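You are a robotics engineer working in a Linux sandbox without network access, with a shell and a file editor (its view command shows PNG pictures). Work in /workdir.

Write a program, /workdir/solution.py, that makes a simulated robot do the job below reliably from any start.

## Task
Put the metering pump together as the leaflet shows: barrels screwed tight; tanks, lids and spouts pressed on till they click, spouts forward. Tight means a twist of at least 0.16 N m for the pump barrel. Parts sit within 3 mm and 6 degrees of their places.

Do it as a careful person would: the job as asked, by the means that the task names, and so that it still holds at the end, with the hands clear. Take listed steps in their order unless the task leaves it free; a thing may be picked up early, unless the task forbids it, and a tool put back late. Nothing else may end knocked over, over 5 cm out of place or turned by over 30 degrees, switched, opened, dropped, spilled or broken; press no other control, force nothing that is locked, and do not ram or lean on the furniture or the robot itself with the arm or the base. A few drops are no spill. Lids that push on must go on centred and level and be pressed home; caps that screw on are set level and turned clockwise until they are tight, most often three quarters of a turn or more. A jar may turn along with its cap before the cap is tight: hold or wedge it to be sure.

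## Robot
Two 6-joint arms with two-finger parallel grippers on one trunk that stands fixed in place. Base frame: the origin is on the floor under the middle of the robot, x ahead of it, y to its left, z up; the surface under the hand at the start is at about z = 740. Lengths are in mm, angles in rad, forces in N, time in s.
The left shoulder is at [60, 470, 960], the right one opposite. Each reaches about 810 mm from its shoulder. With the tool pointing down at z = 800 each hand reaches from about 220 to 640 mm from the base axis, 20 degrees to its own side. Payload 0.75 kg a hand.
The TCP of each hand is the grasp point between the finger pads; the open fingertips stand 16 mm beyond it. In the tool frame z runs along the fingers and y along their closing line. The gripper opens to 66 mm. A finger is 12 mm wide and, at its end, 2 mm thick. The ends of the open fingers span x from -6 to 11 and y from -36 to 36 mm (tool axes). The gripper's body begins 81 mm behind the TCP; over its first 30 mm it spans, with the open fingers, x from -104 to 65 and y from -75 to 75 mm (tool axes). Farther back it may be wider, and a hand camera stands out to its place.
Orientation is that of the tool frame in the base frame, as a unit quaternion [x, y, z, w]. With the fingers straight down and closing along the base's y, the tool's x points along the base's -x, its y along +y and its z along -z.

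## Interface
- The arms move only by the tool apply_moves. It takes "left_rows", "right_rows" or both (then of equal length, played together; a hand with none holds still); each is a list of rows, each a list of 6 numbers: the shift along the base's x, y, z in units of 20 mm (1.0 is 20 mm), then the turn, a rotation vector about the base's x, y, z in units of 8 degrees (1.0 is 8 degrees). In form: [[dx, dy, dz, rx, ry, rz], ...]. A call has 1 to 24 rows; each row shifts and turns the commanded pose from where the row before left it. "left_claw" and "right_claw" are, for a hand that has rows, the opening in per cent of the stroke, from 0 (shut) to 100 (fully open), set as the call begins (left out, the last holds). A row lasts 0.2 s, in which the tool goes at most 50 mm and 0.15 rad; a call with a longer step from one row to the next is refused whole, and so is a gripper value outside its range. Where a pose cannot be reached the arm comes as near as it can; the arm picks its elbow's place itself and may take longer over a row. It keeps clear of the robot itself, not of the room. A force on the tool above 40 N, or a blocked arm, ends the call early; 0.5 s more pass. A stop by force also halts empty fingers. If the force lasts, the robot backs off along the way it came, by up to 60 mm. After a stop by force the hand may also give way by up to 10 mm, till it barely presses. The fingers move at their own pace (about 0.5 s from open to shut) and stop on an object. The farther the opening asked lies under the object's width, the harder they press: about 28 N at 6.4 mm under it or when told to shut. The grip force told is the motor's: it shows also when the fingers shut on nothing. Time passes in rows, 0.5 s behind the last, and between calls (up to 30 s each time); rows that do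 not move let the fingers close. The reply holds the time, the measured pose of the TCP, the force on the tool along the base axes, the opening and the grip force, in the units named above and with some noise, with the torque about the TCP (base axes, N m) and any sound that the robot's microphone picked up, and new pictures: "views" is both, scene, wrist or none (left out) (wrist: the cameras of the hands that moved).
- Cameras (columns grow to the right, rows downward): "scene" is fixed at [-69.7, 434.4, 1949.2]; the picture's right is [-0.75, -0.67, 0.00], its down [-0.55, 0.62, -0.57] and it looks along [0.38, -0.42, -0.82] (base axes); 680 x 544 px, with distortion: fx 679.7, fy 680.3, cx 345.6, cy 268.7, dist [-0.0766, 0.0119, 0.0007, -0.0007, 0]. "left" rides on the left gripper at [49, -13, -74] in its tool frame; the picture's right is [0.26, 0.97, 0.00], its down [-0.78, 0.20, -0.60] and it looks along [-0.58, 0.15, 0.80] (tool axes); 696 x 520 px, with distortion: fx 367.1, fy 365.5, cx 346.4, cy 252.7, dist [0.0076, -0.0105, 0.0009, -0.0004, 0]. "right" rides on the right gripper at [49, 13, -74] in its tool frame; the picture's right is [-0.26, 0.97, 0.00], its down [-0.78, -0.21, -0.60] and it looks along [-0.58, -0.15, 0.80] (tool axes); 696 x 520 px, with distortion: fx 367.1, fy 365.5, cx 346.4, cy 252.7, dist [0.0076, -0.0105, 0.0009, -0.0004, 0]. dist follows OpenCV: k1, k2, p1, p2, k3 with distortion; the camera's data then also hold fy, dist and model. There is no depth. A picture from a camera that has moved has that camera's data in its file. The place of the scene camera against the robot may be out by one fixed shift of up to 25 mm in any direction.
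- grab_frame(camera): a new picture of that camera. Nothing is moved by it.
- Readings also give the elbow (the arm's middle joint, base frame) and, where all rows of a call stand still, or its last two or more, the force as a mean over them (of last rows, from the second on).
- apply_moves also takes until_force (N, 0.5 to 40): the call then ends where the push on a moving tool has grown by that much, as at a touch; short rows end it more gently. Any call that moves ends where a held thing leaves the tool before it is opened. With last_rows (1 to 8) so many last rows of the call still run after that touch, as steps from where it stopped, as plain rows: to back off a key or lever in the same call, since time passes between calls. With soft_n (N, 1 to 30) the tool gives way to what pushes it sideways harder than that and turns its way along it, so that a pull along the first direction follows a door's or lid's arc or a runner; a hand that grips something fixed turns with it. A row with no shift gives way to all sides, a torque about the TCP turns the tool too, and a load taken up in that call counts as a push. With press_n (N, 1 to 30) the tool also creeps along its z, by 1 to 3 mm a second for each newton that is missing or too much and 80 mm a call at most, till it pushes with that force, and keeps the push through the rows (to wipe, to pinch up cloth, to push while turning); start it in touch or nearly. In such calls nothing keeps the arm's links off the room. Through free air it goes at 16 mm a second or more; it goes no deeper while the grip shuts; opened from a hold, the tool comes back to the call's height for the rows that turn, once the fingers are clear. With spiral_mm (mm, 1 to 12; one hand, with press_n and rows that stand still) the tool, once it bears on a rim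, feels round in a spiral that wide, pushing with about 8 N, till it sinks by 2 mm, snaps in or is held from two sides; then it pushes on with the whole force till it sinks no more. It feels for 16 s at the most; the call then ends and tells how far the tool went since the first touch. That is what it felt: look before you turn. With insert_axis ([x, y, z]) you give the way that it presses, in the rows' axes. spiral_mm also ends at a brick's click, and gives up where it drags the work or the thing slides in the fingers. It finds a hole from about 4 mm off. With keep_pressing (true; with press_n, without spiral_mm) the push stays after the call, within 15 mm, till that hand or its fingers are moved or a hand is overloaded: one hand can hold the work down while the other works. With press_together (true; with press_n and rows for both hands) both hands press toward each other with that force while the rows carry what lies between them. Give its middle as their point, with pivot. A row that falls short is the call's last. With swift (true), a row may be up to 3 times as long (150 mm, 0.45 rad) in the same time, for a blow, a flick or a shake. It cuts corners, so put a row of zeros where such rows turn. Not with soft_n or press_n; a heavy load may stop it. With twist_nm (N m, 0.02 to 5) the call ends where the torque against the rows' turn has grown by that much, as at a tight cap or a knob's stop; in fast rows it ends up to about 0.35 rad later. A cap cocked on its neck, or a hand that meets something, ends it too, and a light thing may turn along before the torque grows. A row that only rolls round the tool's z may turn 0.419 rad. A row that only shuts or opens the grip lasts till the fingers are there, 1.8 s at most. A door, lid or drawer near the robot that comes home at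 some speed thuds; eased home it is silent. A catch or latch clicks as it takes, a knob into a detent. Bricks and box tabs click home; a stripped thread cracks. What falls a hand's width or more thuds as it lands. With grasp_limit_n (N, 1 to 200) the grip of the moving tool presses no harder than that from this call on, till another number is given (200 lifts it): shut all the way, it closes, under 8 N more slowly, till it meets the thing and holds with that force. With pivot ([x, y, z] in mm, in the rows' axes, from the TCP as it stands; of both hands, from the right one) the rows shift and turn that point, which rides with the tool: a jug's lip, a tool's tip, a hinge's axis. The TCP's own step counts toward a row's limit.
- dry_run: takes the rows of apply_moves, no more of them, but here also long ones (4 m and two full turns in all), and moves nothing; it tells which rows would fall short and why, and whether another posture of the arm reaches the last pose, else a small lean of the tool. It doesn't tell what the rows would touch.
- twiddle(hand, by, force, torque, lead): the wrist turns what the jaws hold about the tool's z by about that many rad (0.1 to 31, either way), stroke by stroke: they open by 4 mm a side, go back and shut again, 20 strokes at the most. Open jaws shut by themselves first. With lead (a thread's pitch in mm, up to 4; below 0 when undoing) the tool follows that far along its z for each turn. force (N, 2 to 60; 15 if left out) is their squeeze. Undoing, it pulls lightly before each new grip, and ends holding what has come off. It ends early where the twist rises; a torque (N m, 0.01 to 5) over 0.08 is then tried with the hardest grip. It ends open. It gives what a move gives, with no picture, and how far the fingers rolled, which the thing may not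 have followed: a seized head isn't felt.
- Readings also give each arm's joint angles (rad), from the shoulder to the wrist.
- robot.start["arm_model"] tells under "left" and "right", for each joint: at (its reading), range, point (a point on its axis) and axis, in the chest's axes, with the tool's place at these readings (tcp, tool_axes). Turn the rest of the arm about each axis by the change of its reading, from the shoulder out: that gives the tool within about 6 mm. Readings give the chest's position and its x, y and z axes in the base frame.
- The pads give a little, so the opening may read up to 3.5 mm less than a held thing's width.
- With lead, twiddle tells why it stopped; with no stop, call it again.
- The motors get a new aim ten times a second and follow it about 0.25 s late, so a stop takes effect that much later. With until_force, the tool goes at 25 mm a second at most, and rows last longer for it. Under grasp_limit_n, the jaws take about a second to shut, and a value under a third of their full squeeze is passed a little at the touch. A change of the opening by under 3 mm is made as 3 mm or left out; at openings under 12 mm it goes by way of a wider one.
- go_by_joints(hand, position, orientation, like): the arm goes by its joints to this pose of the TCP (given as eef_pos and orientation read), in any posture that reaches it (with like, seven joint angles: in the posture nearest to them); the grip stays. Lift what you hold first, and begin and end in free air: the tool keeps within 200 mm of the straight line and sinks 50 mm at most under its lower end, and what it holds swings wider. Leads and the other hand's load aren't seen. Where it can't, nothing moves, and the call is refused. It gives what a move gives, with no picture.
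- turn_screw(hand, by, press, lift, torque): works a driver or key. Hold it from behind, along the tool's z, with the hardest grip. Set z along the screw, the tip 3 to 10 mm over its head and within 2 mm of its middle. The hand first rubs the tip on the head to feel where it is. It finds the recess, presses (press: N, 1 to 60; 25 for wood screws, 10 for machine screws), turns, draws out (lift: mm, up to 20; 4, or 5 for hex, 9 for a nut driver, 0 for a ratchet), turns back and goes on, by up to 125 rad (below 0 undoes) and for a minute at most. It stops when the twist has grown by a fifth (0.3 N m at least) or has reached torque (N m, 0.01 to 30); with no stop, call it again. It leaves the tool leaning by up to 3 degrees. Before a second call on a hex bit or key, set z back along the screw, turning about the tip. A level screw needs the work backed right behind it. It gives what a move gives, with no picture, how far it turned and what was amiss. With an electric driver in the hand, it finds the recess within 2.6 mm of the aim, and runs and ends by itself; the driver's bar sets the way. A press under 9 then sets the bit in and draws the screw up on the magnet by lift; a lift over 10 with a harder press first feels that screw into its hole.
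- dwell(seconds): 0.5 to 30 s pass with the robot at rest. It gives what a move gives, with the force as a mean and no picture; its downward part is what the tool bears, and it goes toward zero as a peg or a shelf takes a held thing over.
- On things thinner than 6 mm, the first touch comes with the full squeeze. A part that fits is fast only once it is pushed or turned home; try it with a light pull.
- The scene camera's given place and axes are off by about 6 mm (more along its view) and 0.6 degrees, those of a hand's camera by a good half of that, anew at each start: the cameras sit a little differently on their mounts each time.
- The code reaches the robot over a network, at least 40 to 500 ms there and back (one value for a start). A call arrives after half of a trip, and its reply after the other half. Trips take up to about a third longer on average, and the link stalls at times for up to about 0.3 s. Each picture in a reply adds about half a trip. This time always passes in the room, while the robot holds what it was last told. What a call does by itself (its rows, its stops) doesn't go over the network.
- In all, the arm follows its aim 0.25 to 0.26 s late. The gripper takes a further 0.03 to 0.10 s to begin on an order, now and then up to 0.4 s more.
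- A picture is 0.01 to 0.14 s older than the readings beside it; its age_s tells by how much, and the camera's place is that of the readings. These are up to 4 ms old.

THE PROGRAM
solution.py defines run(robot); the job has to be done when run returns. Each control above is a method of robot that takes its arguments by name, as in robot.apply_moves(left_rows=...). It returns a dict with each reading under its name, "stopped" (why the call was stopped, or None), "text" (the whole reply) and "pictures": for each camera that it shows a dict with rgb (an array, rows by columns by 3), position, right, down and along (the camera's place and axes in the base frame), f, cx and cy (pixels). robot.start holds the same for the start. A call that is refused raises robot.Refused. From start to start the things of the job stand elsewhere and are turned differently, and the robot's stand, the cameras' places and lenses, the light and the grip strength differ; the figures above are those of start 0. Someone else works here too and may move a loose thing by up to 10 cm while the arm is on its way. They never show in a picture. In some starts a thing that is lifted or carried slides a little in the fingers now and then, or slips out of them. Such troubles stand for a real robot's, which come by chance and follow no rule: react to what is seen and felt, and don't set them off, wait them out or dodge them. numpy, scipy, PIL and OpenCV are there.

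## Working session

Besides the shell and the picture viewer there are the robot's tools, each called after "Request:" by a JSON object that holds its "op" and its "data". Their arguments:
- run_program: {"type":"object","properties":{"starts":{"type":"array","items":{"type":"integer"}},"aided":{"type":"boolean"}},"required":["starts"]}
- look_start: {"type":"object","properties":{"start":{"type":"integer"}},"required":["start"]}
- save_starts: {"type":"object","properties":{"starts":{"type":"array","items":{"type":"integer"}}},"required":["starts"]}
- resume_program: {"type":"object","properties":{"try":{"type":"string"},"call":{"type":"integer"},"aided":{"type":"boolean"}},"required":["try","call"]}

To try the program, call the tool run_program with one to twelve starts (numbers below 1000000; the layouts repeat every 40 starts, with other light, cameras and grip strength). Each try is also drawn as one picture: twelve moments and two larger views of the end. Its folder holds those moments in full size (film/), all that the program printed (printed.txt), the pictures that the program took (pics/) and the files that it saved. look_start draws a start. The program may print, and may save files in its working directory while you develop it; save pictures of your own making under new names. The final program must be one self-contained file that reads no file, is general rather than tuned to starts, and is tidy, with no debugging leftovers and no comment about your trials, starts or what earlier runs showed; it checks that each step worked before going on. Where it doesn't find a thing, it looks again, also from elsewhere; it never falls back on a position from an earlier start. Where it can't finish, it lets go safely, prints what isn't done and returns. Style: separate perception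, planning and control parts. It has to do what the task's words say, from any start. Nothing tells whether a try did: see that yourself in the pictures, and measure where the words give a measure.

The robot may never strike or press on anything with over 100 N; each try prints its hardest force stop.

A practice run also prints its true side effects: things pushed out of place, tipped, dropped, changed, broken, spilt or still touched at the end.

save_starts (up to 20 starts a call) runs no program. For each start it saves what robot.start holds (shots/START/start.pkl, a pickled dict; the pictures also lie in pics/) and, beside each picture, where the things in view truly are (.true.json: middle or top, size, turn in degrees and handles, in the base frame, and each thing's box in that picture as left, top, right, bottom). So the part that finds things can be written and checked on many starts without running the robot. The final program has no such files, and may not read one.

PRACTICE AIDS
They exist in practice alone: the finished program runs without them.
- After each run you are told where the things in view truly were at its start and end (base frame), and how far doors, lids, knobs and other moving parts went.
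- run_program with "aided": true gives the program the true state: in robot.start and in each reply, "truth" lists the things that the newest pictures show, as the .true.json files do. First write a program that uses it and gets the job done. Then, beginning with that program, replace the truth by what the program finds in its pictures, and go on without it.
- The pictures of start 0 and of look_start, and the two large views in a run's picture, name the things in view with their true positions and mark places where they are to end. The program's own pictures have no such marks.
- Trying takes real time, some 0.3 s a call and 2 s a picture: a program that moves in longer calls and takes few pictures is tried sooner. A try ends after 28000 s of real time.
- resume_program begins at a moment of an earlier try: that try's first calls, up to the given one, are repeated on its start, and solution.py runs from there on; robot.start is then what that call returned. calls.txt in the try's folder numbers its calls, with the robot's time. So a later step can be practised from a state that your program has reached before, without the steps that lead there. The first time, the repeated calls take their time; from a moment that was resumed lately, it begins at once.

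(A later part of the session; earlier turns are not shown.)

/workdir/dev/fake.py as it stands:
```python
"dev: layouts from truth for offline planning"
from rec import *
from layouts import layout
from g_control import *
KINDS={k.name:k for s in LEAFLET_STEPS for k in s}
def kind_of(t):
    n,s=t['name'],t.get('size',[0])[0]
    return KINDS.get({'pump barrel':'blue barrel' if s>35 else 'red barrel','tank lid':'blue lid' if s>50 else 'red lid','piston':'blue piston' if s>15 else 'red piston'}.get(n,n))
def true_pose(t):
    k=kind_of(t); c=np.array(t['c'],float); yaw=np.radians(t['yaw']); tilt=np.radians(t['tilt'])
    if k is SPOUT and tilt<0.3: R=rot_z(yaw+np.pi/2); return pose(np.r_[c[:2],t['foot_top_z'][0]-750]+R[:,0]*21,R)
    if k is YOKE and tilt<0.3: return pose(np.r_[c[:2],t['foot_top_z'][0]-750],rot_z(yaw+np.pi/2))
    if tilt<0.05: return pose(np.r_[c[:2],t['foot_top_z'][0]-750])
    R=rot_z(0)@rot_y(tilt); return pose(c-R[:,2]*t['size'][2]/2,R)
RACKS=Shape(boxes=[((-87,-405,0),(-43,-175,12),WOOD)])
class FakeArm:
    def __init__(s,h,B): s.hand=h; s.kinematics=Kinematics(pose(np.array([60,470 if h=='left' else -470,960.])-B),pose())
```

```bash
cd /workdir && cat src/d_finding.py src/e_kinematics.py
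```

```text
from c2_world import *
# =============================================================================================
# Perception: finding things
# =============================================================================================


def search_base(view, height, middle, span, yaws):
    """The level pose, with the plate's top at a height, in which the base's coloured marks fit a view best."""
    cell, half = 3.0, 30
    marks = np.mgrid[-half:half + 1, -half:half + 1].reshape(2, -1).T * cell
    count = int(span / cell) + half
    ground = middle + np.mgrid[-count:count + 1, -count:count + 1].transpose(1, 2, 0) * cell
    pixels = view.project(np.dstack([ground, np.full(ground.shape[:2], height)]))
    blue, red, green = (view.match(material, pixels) * view.sees(pixels) for material in (BLUE, RED, GREEN))
    best = (-np.inf, None)
    for yaw in yaws:
        points = np.c_[marks @ rot_z(yaw)[:2, :2], np.full(len(marks), PLATE_TOP)]
        seen = cast([(BASE, pose())], Z * 1e4, unit(points - Z * 1e4))[1].reshape(2 * half + 1, -1)
        plate = (seen == GREY).astype(np.float32)
        score = sum(cv2.matchTemplate(found.astype(np.float32), (seen == material) * share - plate * blame, cv2.TM_CCORR)
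                    for found, material, share, blame in
                    ((blue, BLUE, np.float32(1), 0.3), (red, RED, np.float32(1), 0.3), (green, GREEN, np.float32(0), 0.15)))
        row, column = np.unravel_index(score.argmax(), score.shape)
        share = score.max() / np.isin(seen, (BLUE, RED)).sum()
        if share > best[0]:
            best = share, pose([*ground[row + half, column + half], height - PLATE_TOP], rot_z(yaw))
    return best


def search_leaflet(views):
    """The pose of the leaflet's front, which stands behind the board and is brighter than what is around it."""
    along = np.linspace(-1, 1, 9)
    rim = np.array([(0, 200 * a, 0) for a in along] + [(0, 210 * s, 130 + 120 * a) for a in along for s in (1, -1)])
    out = np.array([-Z] * 9 + [Y, -Y] * 9) * 6
    poses = np.array([pose([x, y, TABLE_TOP], rot_z(yaw) @ rot_y(LEAFLET_LEAN)) for x in range(200, 360, 8)
                      for y in range(-160, 161, 10) for yaw in np.radians(np.arange(-26, 27, 2))])
    inner, outer = ((rim + side * out) @ poses[:, :3, :3].transpose(0, 2, 1) + poses[:, None, :3, 3] for side in (-1, 1))
    score = np.zeros(len(poses))
    for view in views:
        a, b = view.project(inner), view.project(outer)
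        rise = np.clip(view.brightness(a) - view.brightness(b), -0.15, 0.15)
        score += (rise * view.match(WHITE, a) * view.sees(a) * view.sees(b)).sum(1)
    return fit_pose(views, LEAFLET, poses[score.argmax()], spread([8, 8, 1], [0.3, 1, 2]), [(BOARD, pose())])


@dataclass
class Sketch:
    """How a shape should look in a view, on a grid of pixels."""
    pixels: np.ndarray
    cell: float             # area of a cell of the grid (px)
    on: np.ndarray          # where the shape shows
    material: np.ndarray
    height: np.ndarray      # of the point that shows


def sketch(view, shape, T, others=()):
    corners = view.project(move(T, shape.edge_points[::3]))
    low, high = np.maximum(corners.min(0), 0), np.minimum(corners.max(0), view.size)
    if (high <= low).any():
        return None
    step = max(1.0, math.sqrt((high - low).prod()) / 22)
    pixels = np.dstack(np.meshgrid(*(np.arange(a - 3 * step, b + 3 * step, step) for a, b in zip(low, high))))
    rays = view.rays(pixels.reshape(-1, 2))
    depth, material, body, _ = cast([(shape, T), *others], view.eye, rays)
    height = view.eye[2] + rays[:, 2] * np.where(body == 0, depth, 0)
    return Sketch(pixels, step ** 2, *(a.reshape(pixels.shape[:2]) for a in (body == 0, material, height)))


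def likeness(views, kind, T, others):
    """How well the colours on and around a thing in a pose agree with the views (0 to 1)."""
    sums = np.zeros((3, 2))
    for view in views:
        drawn = sketch(view, kind.shape, T, others)
        if drawn is None:
            continue
        seen, coloured = view.sees(drawn.pixels), drawn.material == kind.colour
        colour, green = view.match(kind.colour, drawn.pixels), view.match(GREEN, drawn.pixels)
        near, beyond = (cv2.dilate(drawn.on.astype(np.uint8), np.ones((size, size))) > 0 for size in (3, 7))
        for k, (where, agreement) in enumerate(((drawn.on & coloured, colour), (drawn.on & ~coloured, 1 - green),
                                                (beyond & ~near & ~coloured, 1 - colour))):
            sums[k] += agreement[where & seen].sum(), (where & seen).sum()
    colour, rest, around = (sums[:, 0] + [0, 1, 1]) / (sums[:, 1] + [10, 1, 1])
    return colour * (0.4 + 0.6 * rest) * around


def ground_under(point, bodies):
    """The height of the table, the board or the base under a point."""
    return 300 - cast([body for body in bodies if body[0] in (BASE, BOARD, TABLE)], point * [1, 1, 0] + 300 * Z, -Z[None])[0][0]


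def facing(views, point, count=5):
    """The nearest views that have a point in sight."""
    return sorted((view for view in views if view.sees(view.project(point))),
                  key=lambda view: np.linalg.norm(view.eye - point))[:count]


def point_at(view, pixel, height):
    ray = view.rays(pixel[None])[0]
    return view.eye + np.multiply.outer((height - view.eye[2]) / ray[2], ray)


def strange_patches(views, colour, bodies):
    """Patches of a colour that show against the ground, in more than one view: (view, middle, area)."""
    patches, places = [], []
    plain = np.array([shape in (BOARD, TABLE, RACK.shape) for shape, _ in bodies] + [False])
    for view in views:
        _, labels, stats, middles = cv2.connectedComponentsWithStats((view.maps[colour] > 110) * view.free)
        for label in np.flatnonzero(stats[1:, 4] >= 12) + 1:
            pixels = np.argwhere(labels == label)[::stats[label, 4] // 12, ::-1]
            rays = view.rays(pixels)
            depth, material, body, _ = cast(bodies, view.eye, rays)
            on_plate = (material == GREY) & (np.abs(view.eye[2] + depth * rays[:, 2] - PLATE_TOP) < 2)
            if rays[:, 2].max() > -0.35 or ((plain[body] | on_plate) & (material != colour)).mean() < 0.5:
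                continue
            inmost = pixels[np.linalg.norm(pixels - middles[label], axis=1).argmin()]
            points = point_at(view, inmost, np.arange(TABLE_TOP, 100, 3))
            seen, same = np.zeros((2, len(points)))
            for other in views:
                at = other.project(points)
                seen, same = seen + other.sees(at), same + other.sees(at) * other.match(colour, at)
            support = (same - 1) / np.maximum(seen - 1, 1) * (np.abs(points[:, :2] - [60, 0]) < [290, 560]).all(1)
            if support.max() > 0.3:
                patches.append((view, middles[label], stats[label, 4]))
                places.append(points[support.argmax()])
    order = sorted(range(len(patches)), key=lambda k: -patches[k][2])
    return [patches[k] for rank, k in enumerate(order)
            if sum(np.linalg.norm(places[k] - places[j]) < 15 for j in order[:rank]) < 4]


def guesses(view, middle, area, kind, attitudes, bodies):
    """Poses in which a thing would account for a patch of its colour."""
    ground = max(ground_under(point_at(view, middle, 15), bodies), TABLE_TOP)
    for attitude in attitudes:
        centre = move(attitude, kind.shape.centre)
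        T = shifted(attitude, point_at(view, middle, ground + centre[2]) - centre)
        if not (drawn := sketch(view, kind.shape, T)):
            continue
        count, labels = cv2.connectedComponents((drawn.on & (drawn.material == kind.colour)).astype(np.uint8))
        for patch in (labels == label for label in range(1, count)):
            if 0.3 < area / (patch.sum() * drawn.cell) < 2.5:
                height = drawn.height[patch].mean()
                yield shifted(T, point_at(view, middle, height) - point_at(view, drawn.pixels[patch].mean(0), height))


def has_room(kind, T, bodies):
    """Whether a thing in a pose is clear of the known bodies; the wooden ones are fixed on the board."""
    if kind.colour == WOOD and abs(ground_under(T[:3, 3], bodies)) > 1:
        return False
    points = move(T, kind.shape.surface[::7])
    return all(shape.distance(move(inverse(at), points)).min() > -4 for shape, at in bodies
               if shape not in (BOARD, TABLE, RACK.shape)
               and np.linalg.norm(move(at, shape.centre) - points[0]) < shape.bound + 2 * kind.shape.bound)


def examine(views, kind, T, bodies, level):
    """Fits a thing from a rough pose, kept level or free to tilt; gives the fit's merit and its pose."""
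    near = facing(views, move(T, kind.shape.centre))
    if len(near) < 2:
        return 0.0, T
    fit = fit_pose(near, kind.shape, T, spread([6, 6, 2], [0.5, 0.5, 8]) if level else spread(6, 15), bodies)
    merit = fit.share * math.sqrt(likeness(near, kind, fit.pose, bodies)) * has_room(kind, fit.pose, bodies)
    trace('     try',kind.name,round(fit.share,2),round(merit,2),fit.pose[:3,3],round(np.degrees(tilt_of(fit.pose)))) #dev
    return merit * (1 if level else 0.88), fit.pose


def find_thing(views, kind, bodies):
    """The best pose, beside the known bodies, of a thing of a kind in the views; or None."""
    patches, found = strange_patches(views, kind.colour, bodies), [(0.0, None)]
    for up in kind.ups:
        attitudes, tried = kind.resting(up), []
        poses = {tuple(np.rint(T[:3] / [0.1, 0.1, 0.1, 5]).flat): T
                 for patch in patches for T in guesses(*patch, kind, attitudes, bodies)}
        ranked = [(likeness(facing(views, move(T, kind.shape.centre), 3), kind, T, bodies), T)
                  for T in poses.values() if has_room(kind, T, bodies)]
        trace('   ranked',len(patches),len(ranked)) #dev
        for rough, T in sorted(ranked, key=itemgetter(0), reverse=True):
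            if rough > 0.12 and len(tried) < 12 and sum(np.linalg.norm(T[:3, 3] - at) < 25 for at in tried) < 4:
                tried.append(T[:3, 3])
                found.append(examine(views, kind, T, bodies, True))
        merit, T = max(found, key=itemgetter(0))
        if 0.15 < merit < 0.65 and kind.colour != WOOD:
            found += [examine(views, kind, turned(T, from_rotvec(0.3 * axis), move(T, kind.shape.centre)), bodies, False)
                      for axis in (0 * Z, X, -X, Y, -Y)]
        if merit > 0.4:
            break
    merit, T = max(found, key=itemgetter(0))
    trace('  found',kind.name,round(merit,2)) #dev
    return T if merit > 0.28 else None
from d_finding import *
# =============================================================================================
# Kinematics and its calibration
# =============================================================================================

UPPER_ARM, FOREARM, HAND, ELBOW_KINK = 305.8, 300.0, 199.7, 0.196
LOWEST = np.array([-2.9, -1.7, 0.54, -2.9, 0.35, -2.9])      # joint ranges, clear of singular postures
HIGHEST = np.array([2.9, 1.19, 2.75, 2.9, 2.05, 2.9])
JOINT_SIGNS = {"left": np.array([-1, 1, 1, -1, 1, -1]), "right": np.ones(6)}


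def arm_chain(q):
    """The joints' points and axes and the tool's pose, from the shoulder."""
    R = rot_z(q[0])
    axes = [Z, R[:, 1], R[:, 1]]
    elbow = R @ rot_y(q[1] + ELBOW_KINK)[:, 2] * UPPER_ARM
    R = R @ rot_y(q[1] + q[2])
    wrist = elbow + R[:, 2] * FOREARM
    R = R @ rot_z(q[3])
    axes += [R[:, 2], R[:, 1]]
    R = R @ rot_y(q[4]) @ rot_z(q[5])
    return np.array([0 * Z, 0 * Z, elbow, wrist, wrist, wrist]), np.array([*axes, R[:, 2]]), \
        pose(wrist + R[:, 2] * HAND, R)


def jacobian(q):
    points, axes, tool = arm_chain(q)
    return np.vstack([np.cross(axes, tool[:3, 3] - points).T, axes.T])


def weight_torques(q):
    """What the arm's own weight puts on each joint (N mm)."""
    points, axes, tool = arm_chain(q)
    torques = np.zeros(6)
    for joints, weight, centre in ((2, 7.85, points[2] * 2 / 3), (3, 7.36, 0.4 * points[2] + 0.6 * points[3]),
                                   (6, 7.36, move(tool, [-5, 0, -120]))):
        torques[:joints] -= weight * np.cross(axes, centre - points)[:joints, 2]
    return torques


def arm_joints(tools):
    """Joint angles for one or many tool poses from the shoulder; nan where out of reach."""
    wrist = tools[..., :3, 3] - tools[..., :3, 2] * HAND
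    azimuth, radius = np.arctan2(wrist[..., 1], wrist[..., 0]), np.hypot(wrist[..., 0], wrist[..., 1])
    cosine = ((wrist ** 2).sum(-1) - UPPER_ARM ** 2 - FOREARM ** 2) / (2 * UPPER_ARM * FOREARM)
    bend = np.arccos(np.where(cosine < 1, cosine, np.nan))
    lean = np.arctan2(radius, wrist[..., 2]) - np.arctan2(FOREARM * np.sin(bend), UPPER_ARM + FOREARM * cosine)
    ca, sa, cs, ss = np.cos(azimuth), np.sin(azimuth), np.cos(lean + bend), np.sin(lean + bend)
    forearm = np.stack([np.stack(axis, -1) for axis in
                        ((ca * cs, sa * cs, -ss), (-sa, ca, 0 * ca), (ca * ss, sa * ss, cs))], -2)
    M = forearm @ tools[..., :3, :3]
    return np.stack([azimuth, lean - ELBOW_KINK, bend + ELBOW_KINK, np.arctan2(M[..., 1, 2], M[..., 0, 2]),
                     np.arccos(np.clip(M[..., 2, 2], -1, 1)), np.arctan2(M[..., 2, 1], -M[..., 2, 0])], -1)


def in_range(q):
    return ((q > LOWEST) & (q < HIGHEST)).all(-1)


class Kinematics:
    """Where an arm's tool and camera truly are for its joint readings, learnt from views of the base.

    The world is the pump base's frame, with its origin on the board under the base's middle.
    """

    DOUBT = np.r_[0.01, 0.01, 0.01, 0.05, 0.05, 0.05,      # joint offsets
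                  40, 40, 10, 0.01, 0.01, 0.1,             # the shoulder's pose
                  0.7, 0.4, 0.7, 0.006, 0.006, 0.004]      # the camera's mount

    def __init__(self, shoulder, mount):
        self.given, self.errors, self.sightings = (shoulder, mount), np.zeros(18), []
        self.offsets, self.shoulder, self.mount = self._model(self.errors)

    def _model(self, errors):
        return errors[:6], displaced(self.given[0], errors[6:12]), displaced(pose(), errors[12:]) @ self.given[1]

    def tool(self, q):
        return self.shoulder @ arm_chain(q + self.offsets)[2]

    def camera(self, q):
        return self.tool(q) @ self.mount

    def links(self, q):
        """The places of the shoulder, the elbow and the wrist."""
        return move(self.shoulder, arm_chain(q + self.offsets)[0][1:4])

    def solve(self, tools):
        return arm_joints(inverse(self.shoulder) @ tools) - self.offsets

    def learn(self, q, base_from_camera, information):
        noise = 4 * np.linalg.inv(information) + np.linalg.inv(spread(0.2, 0.05))
        self.sightings.append((q, base_from_camera, np.linalg.cholesky(np.linalg.inv(noise)).T))
        self.errors = self.DOUBT * least_squares(self._misfit, self.errors / self.DOUBT, loss="soft_l1",
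                                                 f_scale=2.5, max_nfev=8).x
        self.offsets, self.shoulder, self.mount = self._model(self.errors)

    def _misfit(self, scaled):
        offsets, shoulder, mount = self._model(scaled * self.DOUBT)
        return np.concatenate([scaled] + [
            weight @ difference(shoulder @ arm_chain(q + offsets)[2] @ mount @ base, pose())
            for q, base, weight in self.sightings])
```

```bash
cd /workdir && cat src/f_space.py src/f2_plan.py
```

```text
from e_kinematics import *
# =============================================================================================
# Planning: clearance and paths
# =============================================================================================


def box_corners(low, high):
    return np.array(list(itertools.product(*zip(low, high))), float)


class Hulls:
    """Convex pieces of the hand's half with y above 0; the other half is their mirror image."""

    def __init__(self, pieces):
        planes = [np.unique(ConvexHull(corners).equations.round(4), axis=0) for corners in pieces]
        self.corners, self.planes = np.vstack(pieces), np.vstack(planes)
        self.starts = np.cumsum([0] + [len(p) for p in planes[:-1]])

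    def distance(self, points):
        beyond = self.planes[:, :3] @ points.T + self.planes[:, 3:]
        return np.maximum.reduceat(beyond, self.starts).min(initial=np.inf)


FINGERS = Hulls([*FINGER, np.array([(-34, 7, -62), (27, 9, -55), (27, 26, -55), (-28, 26, -62),
                                    *box_corners((-24, 10, -81), (22, 30, -80))])])
PALM = Hulls([box_corners((-23, -75, -104), (23, 75, -78)),
              box_corners((-30, -28, -215), (28, 28, -100)),
              np.vstack([box_corners((44, -25, -94), (66, 25, -72)), box_corners((20, -8, -108), (24, 8, -92))]),
              np.vstack([box_corners((-104, -24, -135), (-60, 24, -86)), box_corners((-26, -18, -152), (-22, 18, -122))])])
FOREARM_RADIUS = 38.0


def hand_distances(points, opening):
    """How far points in tool axes are from the fingers and from the rest of the hand."""
    points = points[(np.abs(points - [-20, 0, -100]) < [130, 115, 155]).all(1)]
    points[:, 1] = np.abs(points[:, 1])
    return FINGERS.distance(points - Y * opening / 2), PALM.distance(points)


class Space:
    """The things that a hand has to keep clear of."""

    FAR = 35.0

    def __init__(self, bodies):
        self.points = np.vstack([move(T, shape.surface) for shape, T in bodies])
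        boxes = [(inverse(T), low, high) for shape, T in bodies for low, high in zip(shape.low, shape.high)]
        self.frames, self.low, self.high = map(np.array, zip(*boxes))

    def _box_distance(self, points):
        local = self.frames[:, :3, :3] @ points.T + self.frames[:, :3, 3:]
        return np.maximum(self.low[..., None] - local, local - self.high[..., None]).max(1).min()

    def hand_clearances(self, tool, opening):
        """Clearance of the fingers and of the rest of the hand."""
        distances = hand_distances(move(inverse(tool), self.points), opening)
        corners = FINGERS.corners + Y * opening / 2
        corners = np.vstack([corners, corners * [1, -1, 1]]), PALM.corners
        return [min(d, self._box_distance(move(tool, c)), self.FAR) for d, c in zip(distances, corners)]

    def part_clearance(self, shape, T):
        local = move(inverse(T), self.points)
        local = local[((local - shape.centre) ** 2).sum(1) < (shape.bound + self.FAR) ** 2]
        return min(shape.distance(local).min(initial=self.FAR), self._box_distance(move(T, shape.surface[::2])))

    def forearm_clearance(self, elbow, wrist):
        span, out = elbow - wrist, self.points - wrist
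        along = np.clip(out @ span / (span @ span), 0, 1)
        return min(np.linalg.norm(out - along[:, None] * span, axis=1).min(),
                   self._box_distance(wrist[None])) - FOREARM_RADIUS

    def clearance(self, kinematics, q, opening, load=None):
        """Clearance of the arm in a posture; load is a held shape and its pose in tool axes."""
        tool = kinematics.tool(q)
        gaps = [*self.hand_clearances(tool, opening), self.forearm_clearance(*kinematics.links(q)[1:])]
        return min(gaps + ([self.part_clearance(load[0], tool @ load[1])] if load else []))


def line(kinematics, start, end, step=8.0):
    """Postures along the straight way between two tool poses; None if it leaves the arm's reach."""
    change = difference(end, start)
    count = int(max(np.linalg.norm(change[:3]), 200 * np.linalg.norm(change[3:])) / step) + 1
    path = kinematics.solve(np.array([displaced(start, change * (k + 1) / count) for k in range(count)]))
    return path if in_range(path).all() and np.abs(np.diff(path, axis=0)).max(initial=0) < 0.5 else None


def sweep(start, end, step=35.0):
    """Postures between two postures, about a step (mm) apart at the hand."""
    count = int(np.linalg.norm((end - start) * [600, 600, 450, 220, 220, 200]) / step) + 1
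    return np.linspace(start, end, count + 1)[1:]


def route(kinematics, space, start, end, opening, load=None):
    """Postures to sweep through, one after the other, for a clear way from start to end; or None."""

    def gap(q):
        return space.clearance(kinematics, q, opening, load)

    def clear(first, last, margin):
        return all(gap(q) > margin for q in sweep(first, last, 15.0)[:-1])

    def exits(q):
        """Ways out of a posture, up or back, with what they cost."""
        tool, margin, found = kinematics.tool(q), min(gap(q) - 3, 12), [(0, q)]
        inward = unit((kinematics.shoulder - tool)[:3, 3] * [1, 1, 0])
        for way, extra in ((Z, 0), (-tool[:3, 2], 20), (unit(Z + inward), 40), (inward, 80)):
            last = q
            for distance in (40, 80, 130, 190):
                via = kinematics.solve(shifted(tool, way * distance))
                if not (in_range(via) and clear(last, via, margin) and gap(via) > margin):
                    break
                found.append((distance + extra, via))
                last = via
        return [(cost, via) for cost, via in found if gap(via) > 14]

    if min(gap(start), gap(end)) > 20 and clear(start, end, 20):
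        return [end]
    pairs = sorted(itertools.product(exits(start), exits(end)), key=lambda pair: pair[0][0] + pair[1][0])
    for margin in (22, 12):
        for (out, first), (back, last) in pairs:
            if min(gap(first), gap(last)) > margin and clear(first, last, margin):
                return [first] * (out > 0) + [last] + [end] * (back > 0)
    return None


def hand_attitudes(azimuths, pitches):
    """Tool axes that lean from straight down by each pitch toward each azimuth."""
    return np.array([rot_z(azimuth) @ rot_y(-pitch) @ DOWN for azimuth in azimuths for pitch in pitches])


def posture_cost(q):
    """Low for postures in the middle of the ranges, with the wrist little twisted."""
    cost = 0.5 * q[..., 3] ** 2 + 0.12 * q[..., 5] ** 2 + 3 * ramp(-q[..., 4], -0.7, -0.3) + 3 * ramp(-q[..., 2], -0.8, -0.4)
    return np.where(in_range(q), cost, np.inf)


def viewpoint(kinematics, space, target, distance, opening, load=None, turn=0.0, pitch=0.0):
    """A clear posture from which the camera sees a target beside the fingers; or None.

    The hand is as nearly as it can be turned and pitched as asked against the arm's plane.
    """
    out = target - kinematics.shoulder[:3, 3]
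    turns, pitches = np.radians(np.arange(-120, 121, 15)), np.radians(np.arange(-30, 61, 7.5))
    tools = np.tile(pose(), (len(turns) * len(pitches), 1, 1))
    tools[:, :3, :3] = hand_attitudes(math.atan2(out[1], out[0]) + turns, pitches)
    spot = move(kinematics.mount, unit(np.array([0, -0.33, 1])) * distance)
    tools[:, :3, 3] = target - tools[:, :3, :3] @ spot
    postures = kinematics.solve(tools)
    cost = 0.3 * posture_cost(postures) + (2 * (turns[:, None] - turn) ** 2 + 6 * (pitches - pitch) ** 2).ravel()
    for k in np.argsort(cost)[:np.isfinite(cost).sum()]:
        if space.clearance(kinematics, postures[k], opening, load) > 24:
            return postures[k]
    return None
from f_space import *
# =============================================================================================
# Planning: grasps and transfers
# =============================================================================================

FULL_OPENING, PAD_MIDDLE = 66.0, 2.5
TURNS = np.array([pose(R=rot_z(angle)) for angle in np.radians(np.arange(0, 360, 15))])


@dataclass(eq=False)
class Grasp:
    tool: np.ndarray        # in the part's frame
    point: np.ndarray       # between the pads, in the part's frame
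    width: float
    opening: float          # of the fingers on their way to and from the part
    back: float             # how far the open hand has to draw back to be clear of the part
    cost: float

    def standoff(self, tools):
        return tools @ pose(-Z * self.back)


@dataclass(eq=False)
class Station:
    """Where a part can be taken or left, in any of some poses that are as good as one another."""
    poses: np.ndarray
    lift: float             # how far straight up the part has to go from there
    swing: float = 0.0      # how far clockwise the hand has to be able to turn it there
    cost: float = 0.0

    def stages(self, part_poses, grasp_tools):
        """The tool's poses while it holds the part here."""
        tools = part_poses @ grasp_tools
        turns = np.linspace(0, -self.swing, 4)[1:] if self.swing else []
        return [tools, pose(Z * self.lift) @ tools] + [part_poses @ pose(R=rot_z(a)) @ grasp_tools for a in turns]


def way_back(points, width):
    """An opening, and a distance to draw back, that free the hand from a part's points; or None."""
    for opening in np.minimum(width + np.array([14, 22, 30]), FULL_OPENING):
        for back in range(0, 130, 10):
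            gap = min(hand_distances(points + Z * back, opening))
            if gap > 18:
                return opening, back
            if gap < 3.5:
                break
    return None


@functools.cache
def grasps_of(kind):
    """Ways to take a part, with the fingers closing across its axis."""
    azimuths = [0] if kind.round else np.radians(np.arange(0, 360, 15))
    pitches = np.radians(np.arange(-170, 181, 10) if kind.round else [-45, -30, -15, 0, 15, 30, 40, 50, 60, 75, 90, 110])
    grasps = []
    for rank, (height, width, depth) in enumerate(kind.grips):
        for attitude in hand_attitudes(azimuths, pitches):
            tool = pose(Z * height - attitude @ [PAD_MIDDLE, 0, depth], attitude)
            points = move(inverse(tool), kind.shape.surface)
            fingers, palm = hand_distances(points, width)
            if fingers > -0.8 and palm > 6 and (way := way_back(points, width)):
                pitch = math.acos(min(1, -attitude[2, 2]))
                grasps.append(Grasp(tool, Z * height, width, *way, 0.3 * rank + 0.7 * pitch ** 2))
    return grasps


def reach_costs(kinematics, station, grasps):
    """For each grasp and each pose of the station, how awkward it is to reach (inf if it cannot be)."""
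    stages = station.stages(station.poses[None], np.array([grasp.tool for grasp in grasps])[:, None])
    stages.append(stages[0] @ np.array([pose(-Z * grasp.back) for grasp in grasps])[:, None])
    postures = kinematics.solve(np.array(stages))
    lowest = (stages[0][..., 2, :3] @ PALM.corners.T).min(-1) + stages[0][..., 2, 3]
    steady = (np.abs(postures - postures[0]) < 1.2 + station.swing).all((0, 3))
    costs = np.full((len(grasps), len(TURNS)), np.inf)
    costs[:, :len(station.poses)] = np.where(steady & (lowest > TABLE_TOP), posture_cost(postures).max(0), np.inf)
    return costs


def crowding_cost(kinematics, space, tools, opening):
    """How tight it is for the hand in some poses (inf if it would touch)."""
    cost = 0.0
    for tool in tools:
        fingers, palm = space.hand_clearances(tool, opening)
        if fingers < 2 or palm < 7 or space.forearm_clearance(*kinematics.links(kinematics.solve(tool))[1:]) < 10:
            return np.inf
        cost = max(cost, ramp(-fingers, -8, 0) + 2 * ramp(-palm, -20, -5))
    return cost


@dataclass
class Visit:
    """An arm with a grasp at a station."""
    arm: object
    grasp: Grasp
    station: Station
    pose: np.ndarray        # of the part

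    @property
    def tool(self):
        return self.pose @ self.grasp.tool


class Transfer:
    """Finds how to bring a part to its seat, setting it down on the way where one grasp will not do."""

    def __init__(self, arms, kind, space, held=None):
        self.space, self.kind, self.held = space, kind, held
        self.grasps = {arm: grasps_of(kind) + ([held[1]] if held and held[0] is arm else []) for arm in arms}
        self.holds = [(arm, grasp) for arm in arms for grasp in self.grasps[arm]]
        self.grasp_costs = np.array([grasp.cost for _, grasp in self.holds])
        self.stations, self.costs, self.best, self.checked = [], [], [], set()

    def plan(self, start, seat, find_rests):
        """The visits that take up and put down the part on the first leg of its way; or None."""
        self._add([start, seat])
        if self.held:
            self.best[0][:] = [0 if hold == self.held else np.inf for hold in self.holds]
        for stops in range(3):
            if stops == 1:
                self._add(find_rests())
            while chain := self._cheapest_chain(stops):
                if all(self._confirm(*link) for link in chain[bool(self.held):]):
                    return self._visit(*chain[0]), self._visit(*chain[1])
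        return None

    def _add(self, stations):
        for station in stations:
            self.stations.append(station)
            self.costs.append(np.vstack([reach_costs(arm.kinematics, station, grasps) for arm, grasps in self.grasps.items()]))
            self.best.append(self.costs[-1].min(1))

    def _cheapest_chain(self, stops):
        """Pairs of indices (station, hold) for each taking and leaving, as far as the costs are known."""
        rests = np.array(self.best[2:]).reshape(-1, len(self.holds))
        if stops and not len(rests):
            return None
        to_go, levels = self.best[1] + self.grasp_costs, []
        for _ in range(stops):
            leave = rests + to_go
            arrive = rests + (leave.min(1) + [station.cost for station in self.stations[2:]])[:, None]
            levels.insert(0, (arrive, leave))
            to_go = arrive.min(0) + self.grasp_costs
        hold = (self.best[0] + to_go).argmin()
        if np.isinf(self.best[0][hold] + to_go[hold]):
            return None
        chain = [(0, hold)]
        for arrive, leave in levels:
            rest = arrive[:, hold].argmin()
            chain += [(rest + 2, hold), (rest + 2, hold := leave[rest].argmin())]
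        return chain + [(1, hold)]

    def _visit(self, station, hold):
        return Visit(*self.holds[hold], self.stations[station], self.stations[station].poses[self.costs[station][hold].argmin()])

    def _confirm(self, station, hold):
        """Adds the cost of crowding to a visit; true once the cheapest way to make it has been checked."""
        costs = self.costs[station][hold]
        if (station, hold, costs.argmin()) in self.checked:
            return True
        self.checked.add((station, hold, costs.argmin()))
        visit = self._visit(station, hold)
        tools = visit.station.stages(visit.pose, visit.grasp.tool) + [visit.grasp.standoff(visit.tool)]
        costs[costs.argmin()] += crowding_cost(visit.arm.kinematics, self.space, tools, visit.grasp.opening)
        self.best[station][hold] = costs.min()
        return False
```

```bash
cd /workdir && cat src/g_control.py src/h_hands.py && cat dev/exp8.py
```

```text
from f2_plan import *
# =============================================================================================
# Control: moving an arm with soft joints
# =============================================================================================


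class Trouble(Exception):
    """A step that did not work."""


def camera_pose(picture):
    axes = np.array([picture["right"], picture["down"], picture["along"]]).T
    return pose(picture["position"], Rotation.from_matrix(axes).as_matrix())


class Arm:
    """Sends an arm along postures. The commands lead each joint by its friction and its load."""

    STIFFNESS = np.array([90, 300, 700, 100, 300, 50]) * 1000.0       # N mm per rad
    FRICTION = np.array([2, 7.5, 5, 2, 3, 2]) / 1000                  # rad of lag without a load
    GEAR_LOSS = np.array([0, 0.48, 0.6, 0, 0, 0])                     # more lag, as a share of the sag
    RUN_UP = np.array([4, 12, 7, 5, 5, 5]) / 1000                     # rad

    def __init__(self, robot, hand):
        self.robot, self.hand, start = robot, hand, robot.start
        self.origin = np.round(np.add(start["chest position"], start["arm_model"][hand]["point"][1]))
        self._read(start)
        mount = inverse(shifted(arm_chain(self.q)[2], self.origin)) @ camera_pose(start["pictures"][hand])
        self.lighting = Lighting()
        shift = finger_shift(View(start["pictures"][hand], mount, self.lighting), pose(), self.opening)
        self.kinematics = Kinematics(pose(self.origin), shifted(mount, -shift))
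        self.sounds = []
        outward = rot_z(math.copysign(0.3, self.origin[1]))
        self.parked = arm_joints(pose(outward @ [330, 0, 130], outward @ DOWN))
        self._let_be()

    @property
    def tool(self):
        return self.kinematics.tool(self.q)

    def _read(self, reply):
        """Takes in the readings; the pose reading adds a digit to the joint readings."""
        self.reply, hand = reply, self.hand
        coarse = np.array(reply[f"{hand}_joint angles"])[[0, 1, 3, 4, 5, 6]] * JOINT_SIGNS[hand]
        read = pose(reply[f"{hand}_eef_pos"] - self.origin, Rotation.from_quat(reply[f"{hand}_orientation"]).as_matrix())
        weight, slopes = spread(0.06, 0.04), jacobian(coarse)
        self.q = coarse + np.linalg.solve(slopes.T @ weight @ slopes + np.eye(6) / 0.0005 ** 2,
                                          slopes.T @ weight @ difference(read, arm_chain(coarse)[2]))
        self.opening = reply[f"{hand}_gripper_width"]
        self.force = np.array(reply.get(f"{hand}_mean force", reply[f"{hand}_wrist_force"]))
        self.torque = np.array(reply[f"{hand}_wrist_torque"])

    def _let_be(self):
        """The robot's command now is the one that holds the arm where it stands."""
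        self.wanted, self.way = self.q, np.zeros(6)
        self.aim = self._aim_at(self.q, 0 * Z)

    def _aim_at(self, q, push):
        sag = weight_torques(q) / self.STIFFNESS
        load = jacobian(q)[:3].T @ (self.kinematics.shoulder[:3, :3].T @ push) / self.STIFFNESS
        return arm_chain(q - sag + load + self.way * (self.FRICTION + self.GEAR_LOSS * np.abs(sag)))[2]

    def _rows_to(self, aim):
        step = difference(aim, self.aim)
        count = int(max(np.linalg.norm(step[:3]) / 48, np.linalg.norm(step[3:]) / 0.145)) + 1
        self.aim = aim
        return [(np.r_[step[:3] / 20, np.degrees(step[3:]) / 8] / count).tolist()] * count

    def _send(self, rows, **options):
        while rows:
            cut = len(rows) if len(rows) <= 24 else min(24, len(rows) - 4)
            batch, rows = rows[:cut], rows[cut:]
            extras = {key: value for key, value in options.items() if key != "views" or not rows}
            self._read(self.robot.apply_moves(**{f"{self.hand}_rows": batch}, **extras))
            text = self.reply["text"]
            self.sounds += [line for line in text.splitlines() if "sound" in line]
            if self.reply["stopped"] or "out of reach" in text:
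                self._let_be()
                raise Trouble(f"the {self.hand} arm was stopped ({self.reply['stopped'] or 'out of reach'})")

    def follow(self, path, push=0 * Z, touching=False, rest=1, **options):
        """Goes through the postures. Unless the hand touches something, its lag is learnt at the end."""
        rows, reached = [], self.wanted if touching else self.q
        for k, q in enumerate(path):
            back = ((q - reached) * self.way <= 0) & (np.abs(q - reached) > 1e-3)
            self.way = np.where(back, np.sign(q - reached), self.way)
            if k == 0 and back[1:3].any():
                rows += self._rows_to(self._aim_at(reached, push))
            rows += self._rows_to(self._aim_at(q, push))
            reached = np.where((q - reached) * self.way > 0, q, reached)
        self.wanted = path[-1]
        self._send(rows + [[0.0] * 6] * rest, **options)
        if not touching:
            lag = difference(self._aim_at(self.q, push), self.aim)
            self.aim = displaced(self.aim, lag * [1, 1, 1, 0.6, 0.6, 0.6])

    def press(self, tool, push, **options):
        """Holds a tool pose against something, with a force."""
        self.wanted = self.kinematics.solve(tool)
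        self._send(self._rows_to(self._aim_at(self.wanted, push)) + [[0.0] * 6] * 2, **options)

    def glide(self, tool, step=8.0, **options):
        """Goes straight to a tool pose."""
        start = self.kinematics.tool(self.wanted) if options.get("touching") else self.tool
        path = line(self.kinematics, start, tool, step)
        if path is None:
            raise Trouble(f"a place is out of the {self.hand} arm's reach")
        self.follow(path, **options)

    def set_opening(self, opening, **options):
        self._send([[0.0] * 6] * 2, **{f"{self.hand}_claw": min(100.0, 100 * opening / FULL_OPENING)}, **options)

    def look(self):
        """A view from the hand's camera, with the arm at rest."""
        self._send([[0.0] * 6], views="wrist")
        view = View(self.reply["pictures"][self.hand], self.kinematics.camera(self.q), self.lighting)
        view.hide_fingers(self.tool, self.opening)
        view.arm, view.posture = self, self.q
        return view

    def settle(self, tool, point=0 * Z, heading=-Z, tolerance=0.35):
        """Comes to a tool pose along a heading again and again, until a point (in tool axes) is in its place.

        Each joint makes a short run-up, so that its friction acts the same way every time and further on.
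        """
        q = self.kinematics.solve(tool)
        self.way = np.where(self.kinematics.solve(shifted(tool, 3 * heading)) > q, 1, -1)
        offset, run_up = 0 * Z, self.way * self.RUN_UP
        for _ in range(6):
            self.wanted = self.kinematics.solve(shifted(tool, offset))
            if not in_range(self.wanted):
                raise Trouble(f"a place is out of the {self.hand} arm's reach")
            self.way = -self.way
            rows = self._rows_to(self._aim_at(self.wanted - run_up, 0 * Z)) + [[0.0] * 6]
            self.way = -self.way
            for share in (1, 0.6, 0.3, 0):
                rows += self._rows_to(self._aim_at(self.wanted - share * run_up, 0 * Z))
            self._send(rows)
            miss = move(self.tool, point) - move(tool, point)
            trace('    settle', miss, np.degrees(difference(self.tool, tool)[3:])) #dev
            if np.linalg.norm(miss - 0.6 * heading * (miss @ heading)) < tolerance:
                break
            offset = offset - miss

    def advance(self, shift, push=0 * Z, **options):
        """Shifts the wanted pose on, without a change in the way that the joints are led."""
        self.wanted = self.kinematics.solve(shifted(self.kinematics.tool(self.wanted), shift))
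        self._send(self._rows_to(self._aim_at(self.wanted, push)), **options)
from g_control import *
# =============================================================================================
# Control: taking, carrying and leaving parts
# =============================================================================================


class Hands:
    """Both arms, of which one works at a time while the other is parked."""

    def __init__(self, robot, world):
        self.arms, self.world = [Arm(robot, hand) for hand in ("left", "right")], world
        self.arm = None         # the one that is not parked
        self.part = None        # what it holds
        self.grasp = None

    @property
    def hold(self):
        """The held part's pose in tool axes."""
        return inverse(self.grasp.tool)

    @property
    def load(self):
        return (self.part.kind.shape, self.hold) if self.part else None

    @property
    def held_pose(self):
        return self.arm.tool @ self.hold

    def travel(self, arm, posture):
        if self.arm not in (None, arm):
            self.park()
        self.arm = arm
        way = route(arm.kinematics, Space(self.world.bodies()), arm.q, posture, arm.opening, self.load)
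        if way is None:
            raise Trouble(f"there is no clear way for the {arm.hand} arm")
        arm.follow(np.vstack([sweep(*leg) for leg in zip([arm.q, *way], way)]))

    def park(self):
        if self.arm:
            self.travel(self.arm, self.arm.parked)
        self.arm = None

    def take(self, part, visit):
        arm, grasp = visit.arm, visit.grasp
        arm.set_opening(grasp.opening)
        self.travel(arm, arm.kinematics.solve(grasp.standoff(visit.tool)))
        view = arm.look()
        fit = fit_pose([view], part.kind.shape, visit.pose, spread([5, 5, 0.5], [0.5, 0.5, 3]), self.world.bodies(part))
        trace('  before grasp', round(fit.share, 2), round(fit.found), difference(fit.pose, visit.pose) * [1, 1, 1, 57, 57, 57]) #dev
        tool = fit.pose @ grasp.tool
        arm.glide(tool @ pose(-Z * min(grasp.back, 14)), step=12)
        arm.settle(tool, tolerance=1.0)
        arm.set_opening(0)
        arm.set_opening(0)
        trace('  shut', arm.opening, grasp.width, arm.reply[arm.hand + '_finger_force'], difference(arm.tool, tool) * [1, 1, 1, 57, 57, 57]) #dev
        hold = inverse(arm.tool) @ fit.pose
        hold = turned(hold, align(hold[:3, 2], unit(hold[:3, 2] * [1, 0, 1])), move(hold, grasp.point))
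        hold = shifted(hold, -Y * move(hold, grasp.point)[1])
        self.part, self.grasp, part.pose = part, replace(grasp, tool=inverse(hold)), None
        arm.glide(shifted(arm.tool, Z * visit.station.lift), step=5)
        self.check_hold(arm.look())

    def check_hold(self, view):
        tool, start = self.arm.tool, self.held_pose
        prior = spread_about(start, pose(move(start, self.grasp.point), tool[:3, :3]), [2, 0.5, 2], [1, 4, 1.5])
        fit = fit_pose([view], self.part.kind.shape, start, prior, self.world.bodies(), (16, 10, 6, 4, 3, 3))
        trace('  hold', round(fit.share, 2), round(fit.found), difference(inverse(tool) @ fit.pose, self.hold) * [1, 1, 1, 57, 57, 57], self.arm.opening) #dev
        self.grasp = replace(self.grasp, tool=inverse(fit.pose) @ tool)

    def let_go(self):
        arm, part, grasp = self.arm, self.part, self.grasp
        part.pose, self.part = self.held_pose, None
        arm.set_opening(grasp.opening)
        arm.set_opening(grasp.opening)
        arm.glide(grasp.standoff(part.pose @ grasp.tool), step=8)
import sys; sys.path.insert(0,'/workdir/dev')
from fake import *
from h_hands import *
def setup(robot):
    robot=Recorder(robot); log=open('log.txt','w'); TRACE.append(lambda *a:print(f'[{robot.n-1}]',*a,file=log,flush=True))
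    W=World(); H=Hands(robot,W); truth={(t['name'],tuple(t['centre'])):t for t in robot.start['truth']}
    for a in H.arms: a.follow(sweep(a.q,a.parked),**{a.hand+'_claw':100})
    robot.grab_frame(camera='scene'); truth.update({(t['name'],tuple(t['centre'])):t for t in robot.truth})
    B=np.array([t['centre'] for t in truth.values() if t['name']=='pump base'][0],float); B[2]=750; robot.B=B
    for a in H.arms: a.kinematics=Kinematics(shifted(a.kinematics.shoulder,-B),a.kinematics.mount)
    for t in truth.values():
        t['c']=np.array(t['centre'])-B
        if kind_of(t):
            T=true_pose(t)
            if not any(p.pose is not None and np.linalg.norm(p.pose[:3,3]-T[:3,3])<5 for p in W.parts): [p for p in W.parts if p.kind is kind_of(t) and p.pose is None][0].pose=T
    W.fixtures+=[(RACK,pose()),(LEAFLET,pose([245,0,-10],rot_y(LEAFLET_LEAN)))]
    for a in H.arms:
        for turn,pitch,dist in((0,15,360),(-75,10,300),(75,10,300),(0,40,270),(35,-15,300),(-35,25,230)):
            q=viewpoint(a.kinematics,Space(W.bodies()),np.array([0,0,30.]),dist,66,None,np.radians(turn),np.radians(pitch))
            if q is None: continue
            H.travel(a,q); v=a.look(); T=pose()
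            if len(a.kinematics.sightings)<4: s,T=search_base(v,30,np.zeros(2),90,np.radians(np.arange(-12,13,3)))
            f=fit_pose([v],BASE,T,spread(30,8),[(BOARD,T)],(25,16,10,6,4,3,3)); trace(a.hand,round(f.share,2),difference(f.pose,pose())*[1,1,1,57,57,57])
            if f.share>0.6: a.kinematics.learn(a.q,inverse(v.camera)@f.pose,f.information)
    return robot,W,H
def true_now(robot,kind,near):
    c=[(np.linalg.norm(np.array(t['centre'])-robot.B-near),np.array(t['centre'])-robot.B,t['yaw'],t['tilt'],np.array(t['foot_top_z'])-750) for t in robot.truth if kind_of(t) is kind]
    return min(c,key=lambda x:x[0])[1:] if c else None
def station(kind,T,lift,swing=0): return Station(T@TURNS if kind.round else T@TURNS[::12] if kind is YOKE else T[None],lift,swing)
def mount(robot,W,H,part,side):
    kind=part.kind; trace('=====',kind.name,side); seat=station(kind,W.seat(kind,side),kind.entry+9,np.radians(60)*(kind.family=='barrel'))
    a,b=Transfer(H.arms,kind,Space(W.bodies(part))).plan(station(kind,part.pose,25),seat,lambda:[])
    trace(a.arm.hand,'pitch',np.degrees(np.arccos(-a.grasp.tool[2,2])),a.grasp.width); H.take(part,a); arm=H.arm
    a,b=Transfer([arm],kind,Space(W.bodies()),(arm,H.grasp)).plan(seat,seat,lambda:[])
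    spin=inverse(W.seat(kind,side))@b.pose
    H.travel(arm,arm.kinematics.solve(shifted(b.tool,Z*(seat.lift+12)))); arm.glide(shifted(b.tool,Z*seat.lift))
    v=arm.look(); H.check_hold(v); held=[(kind.shape,H.held_pose)]
    f=fit_pose([v],BASE,W.base,spread([1.5,1.5,0.7],[0.2,0.2,0.4]),W.bodies()[1:]+held,(8,5,3,3)); trace('  base',round(f.share,2),round(f.found),difference(f.pose,W.base)*[1,1,1,57,57,57]); W.base=f.pose
    for s in W.supports(kind,side):
        f=fit_pose([v],s.kind.shape,s.pose,spread([1.5,1.5,0.7],[1,1,1]),W.bodies(s)+held,(10,6,4,3,3)); trace('  support',round(f.share,2),round(f.found),difference(f.pose,s.pose)*[1,1,1,57,57,57]); s.pose=f.pose
    goal=W.seat(kind,side)@spin; tool=goal@H.grasp.tool; foot=H.hold[:3,3]
    def state(tag): trace('   ',tag,'at',(H.held_pose-goal)[:3,3],np.degrees(difference(H.held_pose,goal)[3:]),'F',arm.force,'T',arm.torque,arm.opening,arm.sounds); arm.sounds.clear()
    tight=10.7 if kind.family=='tank' else kind.entry
    if kind.family=='tank': arm.settle(shifted(tool,Z*(kind.entry+3)),foot,1)
    h=tight+3; arm.settle(shifted(tool,Z*h),foot); state('start')
    while h>-14:
        h-=2.5; arm.glide(shifted(tool,Z*h),touching=True); state(f'h {h:.1f}')
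        if (H.held_pose-goal)[2,3]-h>3: break
    for F in (5,10,15,20,25,30):
        if F>kind.push+5: break
        h=(H.held_pose-goal)[2,3]; arm.press(shifted(tool,Z*(h-1)),-Z*F); state(f'push {F}')
    arm.press(arm.tool,-Z*2); state('eased'); v=arm.look(); trace('  truth',true_now(robot,kind,goal[:3,3]))
    if kind.family=='barrel':
        angles=np.radians(np.arange(-96,97,8)); sp=Space(W.bodies())
        def at(a,h): return shifted(goal,Z*h)@pose(R=rot_z(a))@H.grasp.tool
        ok=[in_range(arm.kinematics.solve(at(a,0))) and np.isfinite(crowding_cost(arm.kinematics,sp,[at(a,0)],H.grasp.opening)) for a in angles]
        lo=hi=12
        while lo>0 and ok[lo-1]: lo-=1
        while hi<21 and ok[hi+1]: hi+=1
        trace('  range',lo,hi); k=12; total=0; stops=0
        while total<1200:
            h=(H.held_pose-goal)[2,3]; rows=[]; q0=arm.q
            try: arm.follow(arm.kinematics.solve(np.array([at(angles[i],h-0.03*(k-i)) for i in range(k-1,lo-1,-1)])),touching=True,push=-Z*(3 if total==0 else 0),twist_nm=0.25+0.15*stops*(side>0),rest=0)
            except Trouble as e: trace('  STOP',e); stops+=1
            now=yaw_of(inverse(goal)@H.held_pose); total+=np.degrees(angles[k]-now); state(f'turn {total:.0f}')
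            arm.set_opening(H.grasp.opening); arm.look(); trace('  truth',true_now(robot,kind,goal[:3,3])); h=max(0,4.5-total/240)
            if stops>2: break
            arm.follow(arm.kinematics.solve(np.array([at(a,h) for a in angles[lo:hi+1] if a>now-0.01]+[at(angles[hi],h)]))); arm.settle(at(angles[hi],h),tolerance=1.5); k=hi
            arm.set_opening(0); state('regrip')
    H.let_go(); v=arm.look(); part.side,part.mounted=side,True
    part.pose=pose(part.pose[:3,3],goal[:3,:3]); f=fit_pose([v],kind.shape,part.pose,spread(2,2),W.bodies(part),(10,6,4,3,3)); part.pose=f.pose
    trace('  after',round(f.share,2),round(f.found),(f.pose-goal)[:3,3],np.degrees(difference(f.pose,goal)[3:]),'truth',true_now(robot,kind,goal[:3,3]))
def run(robot):
    robot,W,H=setup(robot)
    try:
        for step in LEAFLET_STEPS:
            for k,side in ((1,-1),(0,1)) if len(step)>1 else ((0,0),):
                part=[p for p in W.parts if p.kind is step[k] and not p.mounted][0]
                try: mount(robot,W,H,part,side)
                except Trouble as e:
                    trace('TROUBLE',e); H.arm.set_opening(66); H.arm.glide(shifted(H.arm.tool,Z*60)); H.part=None; part.mounted,part.side,part.pose=True,side,W.seat(part.kind,side)
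        H.park()
    except Exception:
        import traceback; trace(traceback.format_exc())
    robot.grab_frame(camera='scene')
```

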